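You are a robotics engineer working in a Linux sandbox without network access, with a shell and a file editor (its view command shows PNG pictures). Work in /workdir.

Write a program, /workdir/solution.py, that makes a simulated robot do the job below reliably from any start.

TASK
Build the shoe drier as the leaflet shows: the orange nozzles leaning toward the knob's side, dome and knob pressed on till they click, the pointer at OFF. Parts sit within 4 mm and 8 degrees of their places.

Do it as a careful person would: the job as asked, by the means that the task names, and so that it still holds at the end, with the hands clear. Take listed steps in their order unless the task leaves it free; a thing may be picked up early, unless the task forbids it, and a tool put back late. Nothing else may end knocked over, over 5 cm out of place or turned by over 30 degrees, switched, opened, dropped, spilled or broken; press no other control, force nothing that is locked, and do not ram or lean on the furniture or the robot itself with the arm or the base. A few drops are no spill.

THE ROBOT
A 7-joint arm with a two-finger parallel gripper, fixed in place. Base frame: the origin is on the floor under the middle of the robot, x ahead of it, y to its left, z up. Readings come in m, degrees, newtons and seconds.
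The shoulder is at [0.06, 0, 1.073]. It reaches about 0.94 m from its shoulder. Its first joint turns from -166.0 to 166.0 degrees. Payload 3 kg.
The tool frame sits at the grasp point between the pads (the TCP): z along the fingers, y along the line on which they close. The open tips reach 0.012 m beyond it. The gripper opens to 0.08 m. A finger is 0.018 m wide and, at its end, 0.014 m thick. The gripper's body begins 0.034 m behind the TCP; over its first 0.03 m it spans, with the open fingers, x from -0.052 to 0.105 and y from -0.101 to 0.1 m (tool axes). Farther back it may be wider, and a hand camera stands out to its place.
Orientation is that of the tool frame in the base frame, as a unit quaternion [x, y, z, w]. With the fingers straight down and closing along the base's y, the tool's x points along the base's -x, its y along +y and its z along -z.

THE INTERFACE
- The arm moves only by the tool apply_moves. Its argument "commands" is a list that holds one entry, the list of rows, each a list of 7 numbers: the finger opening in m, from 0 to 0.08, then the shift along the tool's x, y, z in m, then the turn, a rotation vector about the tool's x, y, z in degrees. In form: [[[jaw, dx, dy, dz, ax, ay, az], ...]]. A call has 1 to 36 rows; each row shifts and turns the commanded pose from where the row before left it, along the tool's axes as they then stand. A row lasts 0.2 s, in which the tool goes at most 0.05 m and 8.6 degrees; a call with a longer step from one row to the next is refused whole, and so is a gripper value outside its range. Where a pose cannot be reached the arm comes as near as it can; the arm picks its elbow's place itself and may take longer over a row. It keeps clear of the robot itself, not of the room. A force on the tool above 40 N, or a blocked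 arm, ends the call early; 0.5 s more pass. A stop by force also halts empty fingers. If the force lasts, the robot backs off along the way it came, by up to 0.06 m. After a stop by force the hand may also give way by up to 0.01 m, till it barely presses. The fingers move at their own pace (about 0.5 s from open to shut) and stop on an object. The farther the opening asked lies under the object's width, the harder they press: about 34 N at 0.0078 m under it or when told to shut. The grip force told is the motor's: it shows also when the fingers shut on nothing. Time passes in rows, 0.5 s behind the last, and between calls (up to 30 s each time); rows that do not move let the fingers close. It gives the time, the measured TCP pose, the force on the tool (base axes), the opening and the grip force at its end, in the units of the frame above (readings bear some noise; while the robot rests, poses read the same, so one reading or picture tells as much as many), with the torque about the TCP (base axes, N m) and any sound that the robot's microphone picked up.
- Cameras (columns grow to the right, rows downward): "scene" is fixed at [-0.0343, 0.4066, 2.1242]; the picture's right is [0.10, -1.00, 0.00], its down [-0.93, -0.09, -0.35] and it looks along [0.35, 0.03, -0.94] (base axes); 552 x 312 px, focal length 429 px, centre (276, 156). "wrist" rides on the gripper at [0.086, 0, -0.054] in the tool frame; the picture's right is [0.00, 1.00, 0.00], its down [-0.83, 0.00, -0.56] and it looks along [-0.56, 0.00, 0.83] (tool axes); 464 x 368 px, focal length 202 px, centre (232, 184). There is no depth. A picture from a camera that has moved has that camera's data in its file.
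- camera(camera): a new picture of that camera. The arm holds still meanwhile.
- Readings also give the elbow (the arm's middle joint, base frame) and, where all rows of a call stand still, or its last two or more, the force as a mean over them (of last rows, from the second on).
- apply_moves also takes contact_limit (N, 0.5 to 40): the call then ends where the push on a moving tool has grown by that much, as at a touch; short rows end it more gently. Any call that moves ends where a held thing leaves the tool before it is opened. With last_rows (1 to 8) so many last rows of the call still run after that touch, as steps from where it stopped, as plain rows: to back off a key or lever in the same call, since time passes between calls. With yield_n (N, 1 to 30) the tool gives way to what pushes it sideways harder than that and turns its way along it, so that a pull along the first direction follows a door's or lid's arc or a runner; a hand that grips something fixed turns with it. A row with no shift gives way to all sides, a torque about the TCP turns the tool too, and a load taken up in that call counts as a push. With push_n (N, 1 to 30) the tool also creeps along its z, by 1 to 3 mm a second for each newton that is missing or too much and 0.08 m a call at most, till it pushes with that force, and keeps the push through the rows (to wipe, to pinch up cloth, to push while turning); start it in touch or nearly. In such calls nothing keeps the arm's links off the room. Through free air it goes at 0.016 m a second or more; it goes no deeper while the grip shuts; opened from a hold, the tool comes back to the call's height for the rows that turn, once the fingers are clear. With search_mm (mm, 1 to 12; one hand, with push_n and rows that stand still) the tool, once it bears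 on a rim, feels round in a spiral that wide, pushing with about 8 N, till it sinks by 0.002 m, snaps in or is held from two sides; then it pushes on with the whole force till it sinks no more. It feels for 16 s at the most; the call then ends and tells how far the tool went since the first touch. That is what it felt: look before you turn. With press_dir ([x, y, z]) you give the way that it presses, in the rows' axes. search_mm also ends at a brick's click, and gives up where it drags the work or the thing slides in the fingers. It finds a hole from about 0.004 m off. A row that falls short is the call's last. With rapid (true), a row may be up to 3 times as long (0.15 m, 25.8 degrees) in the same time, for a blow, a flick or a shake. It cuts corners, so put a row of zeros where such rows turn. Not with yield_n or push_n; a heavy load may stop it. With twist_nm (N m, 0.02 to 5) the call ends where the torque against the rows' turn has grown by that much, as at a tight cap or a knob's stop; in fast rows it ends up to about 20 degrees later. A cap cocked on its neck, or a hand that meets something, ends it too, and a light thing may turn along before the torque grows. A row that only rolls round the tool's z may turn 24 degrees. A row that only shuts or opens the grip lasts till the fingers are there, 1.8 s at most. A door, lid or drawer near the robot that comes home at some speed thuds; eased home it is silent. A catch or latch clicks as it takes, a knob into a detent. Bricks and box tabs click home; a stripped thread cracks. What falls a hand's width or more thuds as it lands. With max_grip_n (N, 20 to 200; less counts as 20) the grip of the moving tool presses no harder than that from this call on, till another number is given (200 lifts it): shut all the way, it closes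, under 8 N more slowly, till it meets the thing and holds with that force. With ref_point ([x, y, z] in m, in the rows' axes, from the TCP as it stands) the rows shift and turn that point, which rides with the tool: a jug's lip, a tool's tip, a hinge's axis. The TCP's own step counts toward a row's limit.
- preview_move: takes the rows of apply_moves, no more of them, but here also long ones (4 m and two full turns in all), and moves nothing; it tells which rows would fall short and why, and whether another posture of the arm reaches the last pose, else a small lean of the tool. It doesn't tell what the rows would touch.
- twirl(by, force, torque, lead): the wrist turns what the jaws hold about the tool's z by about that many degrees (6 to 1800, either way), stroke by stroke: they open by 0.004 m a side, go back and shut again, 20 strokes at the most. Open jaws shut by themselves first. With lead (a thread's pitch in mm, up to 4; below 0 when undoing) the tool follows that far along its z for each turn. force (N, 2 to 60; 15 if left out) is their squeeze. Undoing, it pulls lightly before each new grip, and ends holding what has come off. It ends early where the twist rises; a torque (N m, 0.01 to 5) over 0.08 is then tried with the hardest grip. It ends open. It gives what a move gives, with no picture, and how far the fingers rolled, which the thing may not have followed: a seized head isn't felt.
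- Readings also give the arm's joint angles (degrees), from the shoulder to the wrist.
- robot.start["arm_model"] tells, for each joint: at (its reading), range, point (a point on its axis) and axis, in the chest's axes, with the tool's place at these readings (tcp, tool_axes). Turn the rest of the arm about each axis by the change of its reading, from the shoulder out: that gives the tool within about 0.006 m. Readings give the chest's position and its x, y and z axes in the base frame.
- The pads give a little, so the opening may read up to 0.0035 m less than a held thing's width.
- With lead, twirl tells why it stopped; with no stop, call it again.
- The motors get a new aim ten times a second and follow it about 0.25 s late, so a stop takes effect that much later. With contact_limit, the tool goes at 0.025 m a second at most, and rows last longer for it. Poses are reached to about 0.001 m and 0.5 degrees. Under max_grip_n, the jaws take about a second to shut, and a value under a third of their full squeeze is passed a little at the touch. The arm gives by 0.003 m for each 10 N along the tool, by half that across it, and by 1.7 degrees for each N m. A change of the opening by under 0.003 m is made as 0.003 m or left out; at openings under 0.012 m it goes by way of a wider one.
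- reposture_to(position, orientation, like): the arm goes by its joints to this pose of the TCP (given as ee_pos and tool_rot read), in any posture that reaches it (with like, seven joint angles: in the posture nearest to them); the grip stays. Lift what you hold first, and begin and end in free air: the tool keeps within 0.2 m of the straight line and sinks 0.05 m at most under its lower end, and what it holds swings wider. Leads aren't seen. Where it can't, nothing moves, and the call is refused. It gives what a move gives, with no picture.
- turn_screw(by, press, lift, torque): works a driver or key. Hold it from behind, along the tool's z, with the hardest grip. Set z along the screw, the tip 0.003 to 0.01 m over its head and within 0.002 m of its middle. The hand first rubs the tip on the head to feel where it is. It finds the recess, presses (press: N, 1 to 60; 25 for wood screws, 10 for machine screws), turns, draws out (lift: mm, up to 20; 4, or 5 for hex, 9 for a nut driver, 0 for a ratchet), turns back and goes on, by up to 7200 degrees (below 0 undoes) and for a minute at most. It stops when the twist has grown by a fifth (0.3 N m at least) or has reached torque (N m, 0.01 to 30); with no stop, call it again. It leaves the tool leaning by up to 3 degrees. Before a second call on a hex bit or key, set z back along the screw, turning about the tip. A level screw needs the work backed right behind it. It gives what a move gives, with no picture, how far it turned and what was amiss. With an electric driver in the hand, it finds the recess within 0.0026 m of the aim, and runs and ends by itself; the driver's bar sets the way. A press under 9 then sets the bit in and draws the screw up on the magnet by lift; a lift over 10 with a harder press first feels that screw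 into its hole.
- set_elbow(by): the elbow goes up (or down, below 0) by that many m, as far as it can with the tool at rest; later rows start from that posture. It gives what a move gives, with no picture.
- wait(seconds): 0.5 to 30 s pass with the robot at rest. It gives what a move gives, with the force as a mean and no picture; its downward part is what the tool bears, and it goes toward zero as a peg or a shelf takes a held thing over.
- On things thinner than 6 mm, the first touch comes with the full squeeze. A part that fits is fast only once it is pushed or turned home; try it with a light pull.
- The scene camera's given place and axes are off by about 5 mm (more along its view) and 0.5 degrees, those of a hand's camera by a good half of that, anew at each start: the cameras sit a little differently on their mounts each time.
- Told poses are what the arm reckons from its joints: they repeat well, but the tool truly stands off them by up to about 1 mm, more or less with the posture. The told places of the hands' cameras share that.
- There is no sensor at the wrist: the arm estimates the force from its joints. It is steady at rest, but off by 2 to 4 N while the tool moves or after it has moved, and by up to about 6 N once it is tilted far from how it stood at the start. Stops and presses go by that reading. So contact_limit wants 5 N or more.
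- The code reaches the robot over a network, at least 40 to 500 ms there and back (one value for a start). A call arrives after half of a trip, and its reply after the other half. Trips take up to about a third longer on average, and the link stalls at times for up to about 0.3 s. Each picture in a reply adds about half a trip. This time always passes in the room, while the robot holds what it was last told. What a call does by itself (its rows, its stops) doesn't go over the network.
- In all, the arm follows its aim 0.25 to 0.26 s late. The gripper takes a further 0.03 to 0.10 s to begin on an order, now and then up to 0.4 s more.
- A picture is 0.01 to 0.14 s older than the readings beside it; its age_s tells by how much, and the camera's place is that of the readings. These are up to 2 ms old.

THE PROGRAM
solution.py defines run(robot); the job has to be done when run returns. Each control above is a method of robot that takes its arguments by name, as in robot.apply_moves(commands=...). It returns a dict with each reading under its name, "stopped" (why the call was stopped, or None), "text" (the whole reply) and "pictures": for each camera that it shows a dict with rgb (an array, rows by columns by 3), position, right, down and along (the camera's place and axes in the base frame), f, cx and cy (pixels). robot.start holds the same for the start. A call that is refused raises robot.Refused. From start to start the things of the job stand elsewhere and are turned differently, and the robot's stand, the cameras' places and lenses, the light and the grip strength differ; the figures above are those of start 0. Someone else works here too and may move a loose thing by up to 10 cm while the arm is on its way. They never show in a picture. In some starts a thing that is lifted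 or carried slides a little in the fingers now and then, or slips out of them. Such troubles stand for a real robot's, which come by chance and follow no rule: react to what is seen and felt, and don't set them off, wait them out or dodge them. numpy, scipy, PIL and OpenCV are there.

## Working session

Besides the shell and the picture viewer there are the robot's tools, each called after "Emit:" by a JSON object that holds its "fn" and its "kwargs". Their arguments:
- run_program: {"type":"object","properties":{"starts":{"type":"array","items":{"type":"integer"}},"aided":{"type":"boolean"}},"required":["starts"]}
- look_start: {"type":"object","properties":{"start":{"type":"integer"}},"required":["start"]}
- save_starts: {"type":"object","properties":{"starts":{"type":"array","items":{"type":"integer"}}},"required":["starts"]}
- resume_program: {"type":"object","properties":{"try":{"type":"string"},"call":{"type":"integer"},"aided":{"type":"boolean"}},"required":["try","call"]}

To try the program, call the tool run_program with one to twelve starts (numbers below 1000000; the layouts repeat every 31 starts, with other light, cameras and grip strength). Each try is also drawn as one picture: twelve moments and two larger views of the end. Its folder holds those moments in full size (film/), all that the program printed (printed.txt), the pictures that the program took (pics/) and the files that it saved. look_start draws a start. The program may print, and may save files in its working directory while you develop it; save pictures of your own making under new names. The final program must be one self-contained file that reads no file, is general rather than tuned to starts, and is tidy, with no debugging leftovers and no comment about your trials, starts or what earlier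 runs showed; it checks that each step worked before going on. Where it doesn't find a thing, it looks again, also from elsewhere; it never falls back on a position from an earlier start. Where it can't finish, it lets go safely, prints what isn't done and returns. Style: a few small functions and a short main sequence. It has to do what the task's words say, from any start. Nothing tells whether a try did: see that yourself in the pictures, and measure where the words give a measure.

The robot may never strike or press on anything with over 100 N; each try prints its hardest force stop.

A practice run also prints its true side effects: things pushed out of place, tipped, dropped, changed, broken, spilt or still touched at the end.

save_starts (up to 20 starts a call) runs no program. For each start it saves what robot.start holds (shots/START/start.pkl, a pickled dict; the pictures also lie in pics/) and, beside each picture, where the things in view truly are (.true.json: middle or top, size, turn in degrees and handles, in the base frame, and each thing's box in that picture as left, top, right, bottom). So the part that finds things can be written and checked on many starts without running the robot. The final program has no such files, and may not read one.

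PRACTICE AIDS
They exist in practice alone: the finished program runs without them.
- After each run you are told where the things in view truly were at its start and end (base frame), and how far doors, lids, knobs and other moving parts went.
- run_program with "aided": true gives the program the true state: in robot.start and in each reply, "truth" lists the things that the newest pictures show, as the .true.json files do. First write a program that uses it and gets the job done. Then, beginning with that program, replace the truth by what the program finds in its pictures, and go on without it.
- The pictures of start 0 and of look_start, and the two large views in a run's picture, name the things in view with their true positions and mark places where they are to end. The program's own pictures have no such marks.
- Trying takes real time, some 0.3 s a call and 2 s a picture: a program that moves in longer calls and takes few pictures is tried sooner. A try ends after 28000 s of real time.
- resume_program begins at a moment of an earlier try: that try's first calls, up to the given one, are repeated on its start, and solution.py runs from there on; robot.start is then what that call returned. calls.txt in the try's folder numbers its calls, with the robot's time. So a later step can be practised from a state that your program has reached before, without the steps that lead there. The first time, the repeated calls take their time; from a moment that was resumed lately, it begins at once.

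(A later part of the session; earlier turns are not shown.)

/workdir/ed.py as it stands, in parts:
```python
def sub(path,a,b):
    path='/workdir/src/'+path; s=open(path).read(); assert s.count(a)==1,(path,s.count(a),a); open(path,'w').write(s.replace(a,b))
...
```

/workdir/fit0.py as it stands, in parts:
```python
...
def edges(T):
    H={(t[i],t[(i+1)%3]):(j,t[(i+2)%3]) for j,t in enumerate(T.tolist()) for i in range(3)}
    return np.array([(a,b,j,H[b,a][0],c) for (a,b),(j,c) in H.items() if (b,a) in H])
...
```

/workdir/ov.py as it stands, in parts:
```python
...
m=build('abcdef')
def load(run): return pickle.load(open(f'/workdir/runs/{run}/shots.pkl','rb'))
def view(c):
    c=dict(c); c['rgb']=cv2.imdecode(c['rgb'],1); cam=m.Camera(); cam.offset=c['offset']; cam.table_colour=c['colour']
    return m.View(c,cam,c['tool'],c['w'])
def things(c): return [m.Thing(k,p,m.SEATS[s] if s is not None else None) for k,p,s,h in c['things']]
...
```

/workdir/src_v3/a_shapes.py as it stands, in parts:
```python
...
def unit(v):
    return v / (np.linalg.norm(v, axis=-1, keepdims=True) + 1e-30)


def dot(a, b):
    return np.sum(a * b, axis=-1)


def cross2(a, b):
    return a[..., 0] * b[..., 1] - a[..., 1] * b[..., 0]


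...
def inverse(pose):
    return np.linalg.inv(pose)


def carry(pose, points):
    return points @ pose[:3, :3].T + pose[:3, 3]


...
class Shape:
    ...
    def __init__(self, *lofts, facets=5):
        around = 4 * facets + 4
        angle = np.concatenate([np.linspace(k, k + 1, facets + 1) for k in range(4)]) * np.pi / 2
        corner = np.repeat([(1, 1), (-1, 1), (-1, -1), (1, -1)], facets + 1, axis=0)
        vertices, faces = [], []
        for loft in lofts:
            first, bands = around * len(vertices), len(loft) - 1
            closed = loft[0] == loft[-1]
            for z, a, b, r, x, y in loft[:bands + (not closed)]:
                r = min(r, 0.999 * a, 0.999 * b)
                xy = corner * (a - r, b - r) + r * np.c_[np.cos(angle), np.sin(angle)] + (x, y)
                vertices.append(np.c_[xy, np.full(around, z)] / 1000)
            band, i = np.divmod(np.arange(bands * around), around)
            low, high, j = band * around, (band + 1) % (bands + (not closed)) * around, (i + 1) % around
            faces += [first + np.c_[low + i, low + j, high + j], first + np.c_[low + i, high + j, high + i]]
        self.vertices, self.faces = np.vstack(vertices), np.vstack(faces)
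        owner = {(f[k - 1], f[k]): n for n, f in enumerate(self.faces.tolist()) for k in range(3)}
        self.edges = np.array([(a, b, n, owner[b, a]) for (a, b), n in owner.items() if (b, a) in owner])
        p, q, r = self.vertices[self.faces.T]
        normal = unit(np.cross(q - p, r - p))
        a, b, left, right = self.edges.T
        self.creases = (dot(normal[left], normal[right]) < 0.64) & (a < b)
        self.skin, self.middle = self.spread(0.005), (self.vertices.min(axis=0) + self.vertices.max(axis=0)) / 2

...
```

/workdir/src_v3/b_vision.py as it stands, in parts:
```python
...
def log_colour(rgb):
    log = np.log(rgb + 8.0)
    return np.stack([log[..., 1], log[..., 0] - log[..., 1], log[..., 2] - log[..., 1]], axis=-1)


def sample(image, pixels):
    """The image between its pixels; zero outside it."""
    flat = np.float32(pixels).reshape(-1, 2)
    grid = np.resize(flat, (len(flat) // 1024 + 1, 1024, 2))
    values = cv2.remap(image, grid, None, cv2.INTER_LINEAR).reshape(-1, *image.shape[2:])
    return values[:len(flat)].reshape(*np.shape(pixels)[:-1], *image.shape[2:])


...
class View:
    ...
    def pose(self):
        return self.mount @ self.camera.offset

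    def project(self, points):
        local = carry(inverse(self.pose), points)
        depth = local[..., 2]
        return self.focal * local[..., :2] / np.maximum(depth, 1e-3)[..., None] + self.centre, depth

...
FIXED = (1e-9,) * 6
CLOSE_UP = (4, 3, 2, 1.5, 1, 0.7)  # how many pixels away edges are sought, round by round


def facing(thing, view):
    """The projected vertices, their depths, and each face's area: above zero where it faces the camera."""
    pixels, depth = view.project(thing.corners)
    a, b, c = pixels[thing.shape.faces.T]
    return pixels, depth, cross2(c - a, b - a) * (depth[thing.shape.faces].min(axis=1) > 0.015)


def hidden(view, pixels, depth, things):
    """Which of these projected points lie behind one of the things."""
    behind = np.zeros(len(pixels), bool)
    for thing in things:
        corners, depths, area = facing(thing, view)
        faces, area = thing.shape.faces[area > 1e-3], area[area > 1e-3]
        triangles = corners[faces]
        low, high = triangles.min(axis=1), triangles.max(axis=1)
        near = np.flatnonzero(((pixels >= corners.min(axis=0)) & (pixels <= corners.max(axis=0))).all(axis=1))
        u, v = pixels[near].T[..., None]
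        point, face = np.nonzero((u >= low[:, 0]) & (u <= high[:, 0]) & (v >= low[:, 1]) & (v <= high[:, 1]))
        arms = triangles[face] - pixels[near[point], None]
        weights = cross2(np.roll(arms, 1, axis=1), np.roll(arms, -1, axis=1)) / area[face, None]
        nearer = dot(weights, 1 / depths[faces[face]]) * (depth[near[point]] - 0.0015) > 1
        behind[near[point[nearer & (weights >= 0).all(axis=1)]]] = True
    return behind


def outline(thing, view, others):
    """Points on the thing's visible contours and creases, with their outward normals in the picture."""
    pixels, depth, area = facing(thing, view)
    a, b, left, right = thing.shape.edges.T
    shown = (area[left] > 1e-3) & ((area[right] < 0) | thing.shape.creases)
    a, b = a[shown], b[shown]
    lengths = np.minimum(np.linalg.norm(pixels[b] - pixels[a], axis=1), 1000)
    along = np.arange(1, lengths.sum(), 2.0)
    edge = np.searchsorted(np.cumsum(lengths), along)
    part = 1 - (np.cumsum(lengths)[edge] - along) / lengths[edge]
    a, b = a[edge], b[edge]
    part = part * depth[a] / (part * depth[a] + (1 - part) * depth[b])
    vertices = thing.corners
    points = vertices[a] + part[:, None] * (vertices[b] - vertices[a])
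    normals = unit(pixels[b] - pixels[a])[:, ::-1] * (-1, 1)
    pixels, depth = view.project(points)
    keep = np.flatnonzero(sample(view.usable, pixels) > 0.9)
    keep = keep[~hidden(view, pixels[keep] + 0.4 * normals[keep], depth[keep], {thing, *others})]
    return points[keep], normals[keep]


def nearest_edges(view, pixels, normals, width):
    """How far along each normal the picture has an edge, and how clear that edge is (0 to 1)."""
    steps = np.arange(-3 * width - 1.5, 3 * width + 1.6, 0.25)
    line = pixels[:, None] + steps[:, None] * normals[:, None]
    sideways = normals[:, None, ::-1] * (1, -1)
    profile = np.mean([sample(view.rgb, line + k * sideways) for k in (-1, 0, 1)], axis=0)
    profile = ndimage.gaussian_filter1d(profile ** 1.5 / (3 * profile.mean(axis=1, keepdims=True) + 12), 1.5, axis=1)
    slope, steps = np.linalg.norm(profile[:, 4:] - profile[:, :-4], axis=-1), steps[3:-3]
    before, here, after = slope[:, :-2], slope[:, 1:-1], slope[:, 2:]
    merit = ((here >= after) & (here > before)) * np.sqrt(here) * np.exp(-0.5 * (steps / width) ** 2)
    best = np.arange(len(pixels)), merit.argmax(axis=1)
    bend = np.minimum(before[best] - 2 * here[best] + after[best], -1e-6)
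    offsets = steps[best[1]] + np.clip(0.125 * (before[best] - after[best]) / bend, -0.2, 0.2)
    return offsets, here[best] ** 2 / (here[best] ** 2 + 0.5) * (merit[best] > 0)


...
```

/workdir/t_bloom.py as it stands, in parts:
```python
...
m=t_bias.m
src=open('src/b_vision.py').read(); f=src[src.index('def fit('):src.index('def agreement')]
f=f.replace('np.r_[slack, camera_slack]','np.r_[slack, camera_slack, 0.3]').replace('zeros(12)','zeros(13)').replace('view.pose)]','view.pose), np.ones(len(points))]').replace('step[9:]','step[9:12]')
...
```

```bash
cd /workdir && python lg.py 024 9 | cut -c1-170
```

```text
== 024_start10 aside: long duct
  [121] DROP dome 1 back 0.099
  [131] TRUTH vent dome [0.472, 0.48, 0.813] -27.0 tilt 0 d0.256
  [198] !! inspect the dome is not where it was
  [462] DROP long duct 5 back 0.002
  [472] TRUTH long air duct [0.498, 0.412, 0.875] 117.0 tilt 0 d0.316
  [556] !! inspect the long duct is not where it was
  [626] !! inspect the long duct is not where it was
  [711] TRUTH drier base [0.504, 0.466, 0.779] 118.0 tilt 0 d0.014
  [712] TRUTH cedar plug [0.571, 0.451, 0.811] -126.0 tilt 0 d0.012
  low: 35:fit plug 0.38, 36:fit plug 0.31, 37:fit plug 0.33, 38:fit plug 0.33, 51:fit collar 0.19, 52:fit collar 0.21, 53:fit collar 0.26, 54:fit collar 0.27, 166:fit col
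== 024_start13 aside: collar,collar,collar,collar,collar,collar,collar,collar,collar,collar,collar
  [140] DROP knob 2 back 0.086
  [141] knob #89 app t195.0 [564.6, 441.1, 886.6] F[-1.8, 0.3, 1.2] w0.0451  thud
  [150] TRUTH shoe nozzle [0.692, 0.315, 0.771] 179.0 tilt 0 d0.021
  [151] TRUTH timer knob [0.653, 0.293, 0.75] -40.0 tilt 0 d0.191
  [294] !! line_up the base is not where it was
  [368] !! mount the base is not where it was
  [441] !! mount the base is not where it was
  [521] !! line_up the base is not where it was
  [601] !! line_up the base is not where it was
  low: 293:fit base 0.14, 367:fit base 0.28, 440:fit base 0.25, 520:fit base 0.13, 600:fit base 0.08, 674:fit base 0.23, 747:fit base 0.34, 820:fit base 0.20, 894:fit bas
== 024_start14 aside: dome,dome,dome,dome,dome,dome,dome,dome,dome,dome,dome
  [95] DROP dome 1 back 0.022
  [154] TRUTH vent dome [0.377, 0.498, 0.867] -104.0 tilt 180 d0.162 held
  [161] TRUTH vent dome [0.377, 0.498, 0.845] -104.0 tilt 178 d0.022 held
  [170] TRUTH vent dome [0.377, 0.499, 0.845] -104.0 tilt 178 d0.001 held
  [177] dome > wriggle
  [180] dome = insert False clicked False d[-0.2, 1.5, 32.3] r[0.0, 0.2, 0.3]
  [184] TRUTH vent dome [0.377, 0.498, 0.852] -104.0 tilt 178 d0.007 held
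  [193] TRUTH vent dome [0.378, 0.498, 0.845] -104.0 tilt 178 d0.001 held
  [204] dome > wriggle
== 024_start15 aside: plug
  [39] TRUTH drier base [0.263, 0.584, 0.779] -3.0 tilt 0 d0.031
  [57] !! mount the base is not where it was
  [209] DROP knob 2 back 0.004
  [219] TRUTH timer knob [0.256, 0.517, 0.805] -139.0 tilt 180 d0.145
  [268] !! next_move no knob was found that can be taken
  [281] REFUSED reposture_to it found no way there; nothing moved [129.   1.   0. 103.  -0.  87.   0.] [81.9, 1.0, 29.6, 102.6, -0.5, 86.7, 0.1]
  [287] REFUSED reposture_to it found no way there; nothing moved [ 126.   30.    0.   67.    0.   68. -180.] [97.4, 25.5, 32.6, 78.6, -5.4, 74.7, -116.0]
  [321] !! next_move no knob was found that can be taken
  [379] !! next_move no knob was found that can be taken
  low: 56:fit base 0.10, 250:fit knob 0.25, 251:fit knob 0.32, 252:fit knob 0.34, 253:fit knob 0.34, 262:fit knob 0.26, 263:fit knob 0.27, 264:fit knob 0.28, 265:fit knob
== 024_start7 aside: 
  [140] DROP knob 2 back 0.052
  [141] knob #89 app t176.3 [435.2, 322.6, 869.7] F[0.5, -1.3, 0.9] w0.0446  thud, thud
  [150] TRUTH timer knob [0.154, 0.075, 0.06] -52.0 tilt 90 d0.746
  [187] !! next_move no knob was found that can be taken
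  [231] !! next_move no knob was found that can be taken
  [275] !! next_move no knob was found that can be taken
  [328] !! next_move no knob was found that can be taken
  [384] !! next_move no knob was found that can be taken
  [431] REFUSED reposture_to it found no way there; nothing moved [142. -32.   0. 154.  -7.  72. -24.] [110.4, -18.5, -0.9, 140.3, -5.1, 67.2, 14.6]
  low: 177:fit knob 0.30, 178:fit knob 0.32, 179:fit knob 0.33, 180:fit knob 0.34, 181:fit knob 0.25, 182:fit knob 0.28, 183:fit knob 0.29, 184:fit knob 0.33, 221:fit kno
== 024_start9 aside: knob
  [140] DROP knob 2 back 0.061
  [141] knob #89 app t144.2 [411.5, 307.1, 887.5] F[-0.5, -1.0, 0.4] w0.0444  thud
  [150] TRUTH timer knob [0.413, 0.306, 0.75] -37.0 tilt 0 d0.073
  [190] !! take the fingers met something on their way to the knob
  [239] !! take the fingers met something on their way to the knob
  [308] !! take the fingers met something on their way to the knob
  [491] DROP collar 4 back 0.118
  [501] TRUTH drip collar [0.453, 0.668, 0.751] -127.0 tilt 180 d0.051
  [544] Traceback (most recent call last):
  low: 275:fit short duct 0.19, 276:fit short duct 0.20, 277:fit short duct 0.21, 278:fit short duct 0.25, 283:fit short duct 0.28, 284:fit short duct 0.31, 285:fit short
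```

```bash
cd /workdir && grep -n -m2 -B12 "the base is not where" runs/024_start13/log.txt | cut -c1-170
```

```text
283-> mount collar
284-   #174 app t387.6 [415.8, 719.0, 872.5] F[-0.9, 0.2, -0.1] w0.0479      
285-   #175 rep t391.0 [585.1, 588.8, 873.4] F[-2.5, 2.0, -0.6] w0.0479    [48.8, 55.7, -0.5, 62.6, -0.9, 57.1, 16.1]  
286-   #176 app t392.3 [584.2, 589.5, 872.9] F[-0.9, 1.4, -0.3] w0.0479      
287-   #177 shot 42
288-     fit base d[0.2, -0.8, 0.5] r[-0.0, -0.1, -0.1] a0.86
289- > line_up collar
290-     fit base d[-0.0, -0.0, 0.5] r[-0.0, -0.1, -0.0] a0.86
291-     grip d[-1.8, -0.8, 0.4] r[-0.5, 0.8, 0.1] a0.61 
292-   #178 app t395.5 [586.6, 588.8, 847.5] F[-1.4, -0.1, 0.2] w0.0479 {'contact_limit': 7}     
293-   #179 shot 43
294-     fit base d[-0.5, 0.2, 0.4] r[0.0, -0.1, -0.0] a0.14
295:  !! line_up the base is not where it was
296:  !! mount the base is not where it was
```

```bash
cd /workdir && export OMP_NUM_THREADS=1 OPENBLAS_NUM_THREADS=1 && python ov.py 024_start13 42,43,-43 1.1 3; cat > t_x.py <<'EOF'
from ov import *
S=load('024_start13')
for i in (42,43):
    c=S[i]; v=view(c); T=things(c); b=T[0]
    P,N=m.outline(b,v,T[1:]); px=v.project(P)[0]; o,w=m.nearest_edges(v,px,N,1); e=np.sqrt(w)*np.exp(-.5*(o/.7)**2)
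    print(i,len(e),e.mean(),np.round(m.sample(v.shares,px-2.5*N).mean(0),2),np.round(np.median(m.log_colour(m.sample(v.rgb,px-2.5*N)),0)-v.camera.table_colour,2),v.camera.table_colour)
EOF
python t_x.py
```

```text
42 206 0.5280437703313714 [0.   0.61 0.   0.36 0.   0.   0.  ] [ 0.34 -0.3   0.1 ] [ 4.265756    0.26335478 -0.30080557]
43 57 0.7879338606243137 [0.   0.04 0.05 0.85 0.   0.   0.  ] [-0.91 -0.23  0.16] [ 4.265756    0.26335478 -0.30080557]
```

View /workdir/v/a.png

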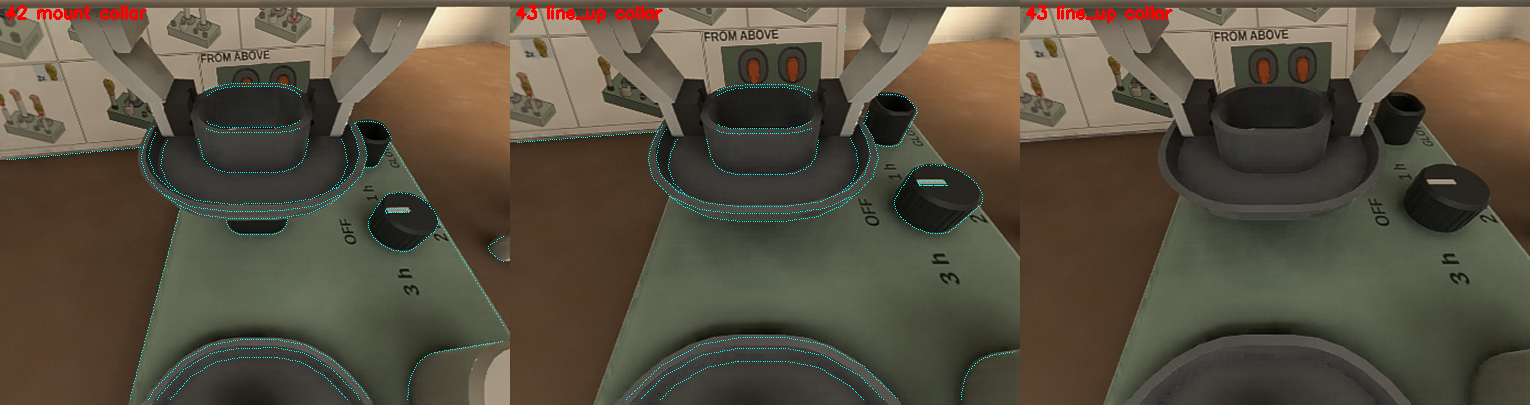

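```bash
cd /workdir && export OMP_NUM_THREADS=1 OPENBLAS_NUM_THREADS=1 && python - <<'EOF'
from ed import *
cut('b_vision.py','def facing(','def nearest_edges(','''def hidden(view, pixels, depth, things):
    """Which of these projected points lie behind one of the things."""
    behind = np.zeros(len(pixels), bool)
    for thing in things:
        corners, depths = view.project(thing.corners)
        near = np.flatnonzero(((pixels >= corners.min(axis=0)) & (pixels <= corners.max(axis=0))).all(axis=1))
        if len(near):
            a, b, c = corners[thing.shape.faces.T]
            area = cross2(c - a, b - a) * (depths[thing.shape.faces].min(axis=1) > NEAREST)
            faces, area = thing.shape.faces[area > 1e-3], area[area > 1e-3]
            triangles = corners[faces]
            low, high = triangles.min(axis=1), triangles.max(axis=1)
            u, v = pixels[near].T[..., None]
            point, face = np.nonzero((u >= low[:, 0]) & (u <= high[:, 0]) & (v >= low[:, 1]) & (v <= high[:, 1]))
            arms = triangles[face] - pixels[near[point], None]
            weights = cross2(np.roll(arms, 1, axis=1), np.roll(arms, -1, axis=1)) / area[face, None]
            nearer = dot(weights, 1 / depths[faces[face]]) * (depth[near[point]] - 0.0015) > 1
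            behind[near[point[nearer & (weights >= 0).all(axis=1)]]] = True
    return behind


def contours(thing, view):
    """The starts and the ends of the thing's contours and creases, as far as they lie before the camera."""
    shape, vertices = thing.shape, thing.corners
    depth = view.project(vertices)[1]
    front = dot(shape.normals, carry(inverse(thing.pose), view.pose[:3, 3]) - shape.vertices[shape.faces[:, 0]]) > 0
    a, b, left, right = shape.edges.T
    ends = shape.edges[front[left] & (~front[right] | shape.creases) & (np.maximum(depth[a], depth[b]) > NEAREST), :2].T
    cut = np.maximum(NEAREST - depth[ends], 0) / (np.ptp(depth[ends], axis=0) + 1e-9)
    return vertices[ends] + cut[..., None] * (vertices[ends[::-1]] - vertices[ends])


def outline(thing, view, others):
    """Points on the thing's visible contours and creases, with their outward normals in the picture."""
    ends = contours(thing, view)
    pixels, depth = view.project(ends)
    lengths = np.linalg.norm(pixels[1] - pixels[0], axis=1)
    along = np.arange(1, lengths.sum(), 2.0)
    edge = np.searchsorted(np.cumsum(lengths), along)
    part = 1 - (np.cumsum(lengths)[edge] - along) / lengths[edge]
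    weights = np.array([1 - part, part]) / depth[:, edge]
    points = np.sum(ends[:, edge] * (weights / weights.sum(axis=0))[..., None], axis=0)
    normals = unit(pixels[1] - pixels[0])[edge, ::-1] * (-1, 1)
    pixels, depth = view.project(points)
    keep = np.flatnonzero(sample(view.usable, pixels) > 0.9)
    keep = keep[~hidden(view, pixels[keep] + 0.4 * normals[keep], depth[keep], {thing, *others})]
    return points[keep], normals[keep]


''')
sub('b_vision.py','''CLOSE_UP = (''','''NEAREST = 0.02  # what lies nearer to the camera is not seen
CLOSE_UP = (''')
sub('a_shapes.py','''        normal = unit(np.cross(q - p, r - p))
''','''        self.normals = unit(np.cross(q - p, r - p))
''')
sub('a_shapes.py','''dot(normal[left], normal[right])''','''dot(self.normals[left], self.normals[right])''')
EOF
python t_x.py; python t_bias.py 2>&1 | tail -12; sed -n '178,192p;228,240p;296,309p' runs/024_start9/log.txt | grep -v "shot\|fit " | cut -c1-200
```

```text
42 263 0.5372514194831216 [0.   0.69 0.   0.28 0.   0.   0.  ] [ 0.36 -0.3   0.1 ] [ 4.265756    0.26335478 -0.30080557]
43 207 0.6658270160652325 [0.   0.73 0.01 0.24 0.   0.   0.  ] [ 0.36 -0.32  0.1 ] [ 4.265756    0.26335478 -0.30080557]
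plug           7 foot [ 0.4  0.1  0.4] [ 0.2  0.4  0.7] grip [ 0.3  0.0  0.4] [ 0.2  0.4  0.7] a 0.73 0.69
dome           7 foot [-0.2 -0.0  0.3] [ 0.1  0.1  0.2] grip [-0.1  0.0  0.3] [ 0.2  0.0  0.2] a 0.63 0.45
knob           7 foot [-0.3  0.1  0.2] [ 0.2  0.2  0.3] grip [-0.2  0.0  0.2] [ 0.2  0.2  0.3] a 0.70 0.65
collar        14 foot [-0.3  0.0  0.3] [ 0.3  0.3  0.2] grip [-0.3  0.0  0.3] [ 0.3  0.4  0.2] a 0.61 0.53
long duct     13 foot [-0.5  0.0  0.1] [ 1.3  0.2  0.1] grip [-0.3 -0.1  0.1] [ 0.4  0.2  0.1] a 0.75 0.65
shoe nozzle   10 foot [-0.3  0.0  0.3] [ 0.3  0.4  0.5] grip [-0.5 -0.1  0.3] [ 0.4  0.3  0.5] a 0.68 0.62
short duct    10 foot [ 0.2  0.0 -0.0] [ 1.2  0.1  0.2] grip [-0.4 -0.0 -0.0] [ 0.3  0.2  0.2] a 0.65 0.61
glove nozzle  10 foot [ 0.0 -0.0 -0.2] [ 0.6  0.4  0.5] grip [ 0.1 -0.0 -0.2] [ 0.5  0.3  0.5] a 0.62 0.50
  = survey base [426.7, 434.3, 740.0] y-37.3 t0.0; leaflet [663.7, 752.5, 741.9] y-47.3 t0.0; shoe nozzle [804.7, 267.2, 740.0] y133.3 t0.0; shoe nozzle [582.9, 285.8, 740.1] y-67.0 t0.0; glove nozzle
> next_move 
> approach knob
   #121 rep t205.3 [408.0, 401.3, 1039.6] F[-0.8, 0.9, 0.0] w0.0544    [46.8, -6.7, -0.3, 136.2, 26.6, 37.1, 99.6]  
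   #122 rep t206.7 [412.4, 304.7, 1030.6] F[-2.8, 1.1, -0.8] w0.0544    [43.5, -19.5, -0.2, 155.3, 53.7, 16.7, 108.5]  
   #123 app t211.6 [411.8, 305.2, 801.8] F[-0.5, -0.7, 1.1] w0.0444      
 > inspect knob
     settle knob a0.64 d[0.1, -0.6, -0.1] r[0.0, -0.0, 2.2]
  = approach True strain 8.8 lean 36 w 0.0288
> take knob
   #125 app t212.8 [412.1, 303.7, 798.9] F[-6.4, -1.8, 19.1] w0.044      
   #126 app t213.8 [412.1, 303.4, 798.8] F[-0.8, -0.4, 0.2] w0.0444 {'contact_limit': 8}  CL   
  !! take the fingers met something on their way to the knob
> back_off 
> next_move 
> approach knob
   #159 rep t279.4 [408.1, 402.8, 1039.2] F[-1.1, -1.2, 0.8] w0.0544    [44.1, -6.8, 2.7, 136.5, 26.0, 36.2, 101.2]  
   #160 rep t280.8 [412.2, 304.7, 1029.7] F[-1.3, 0.2, -1.8] w0.0544    [43.5, -19.4, 0.2, 155.6, 52.8, 15.7, 110.9]  
   #161 app t285.7 [412.8, 307.5, 803.1] F[-1.1, -1.5, 2.2] w0.0444      
 > inspect knob
     settle knob a0.61 d[0.1, -0.7, -0.2] r[0.0, -0.0, 3.3]
  = approach True strain 8.6 lean 36 w 0.0288
> take knob
   #163 app t287.1 [412.4, 304.7, 799.6] F[-4.0, -1.7, 19.9] w0.0442      
   #164 app t288.0 [413.2, 304.5, 799.7] F[-4.7, -3.2, 6.8] w0.044 {'contact_limit': 8}  CL   
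  !! take the fingers met something on their way to the knob
  = survey base [427.1, 434.2, 740.0] y-37.0 t0.0; leaflet [663.6, 752.8, 742.1] y-47.4 t0.0; shoe nozzle [804.8, 267.1, 740.1] y133.0 t0.0; shoe nozzle [582.7, 285.6, 740.1] y-67.5 t0.0; glove nozzle
> next_move 
> approach knob
   #197 rep t364.8 [408.5, 401.5, 1039.3] F[-4.3, 0.2, -0.5] w0.0544    [50.1, -6.7, -3.6, 136.3, 26.1, 36.8, 99.3]  
   #198 rep t366.2 [412.4, 304.8, 1029.6] F[-2.1, -0.4, 0.7] w0.0544    [43.6, -19.4, -0.6, 155.2, 53.3, 17.3, 108.0]  
   #199 app t371.1 [412.3, 304.5, 800.7] F[-1.5, -2.0, 0.8] w0.0444      
 > inspect knob
     settle knob a0.63 d[-0.2, -0.5, -0.1] r[0.0, -0.0, 1.0]
  = approach True strain 8.8 lean 36 w 0.0288
> take knob
   #201 app t372.3 [412.0, 304.4, 793.0] F[-3.3, -4.7, 3.4] w0.0444      
   #202 app t373.4 [412.0, 304.5, 787.8] F[-1.7, -1.4, 0.4] w0.0444 {'contact_limit': 8}  CL   
  !! take the fingers met something on their way to the knob
```

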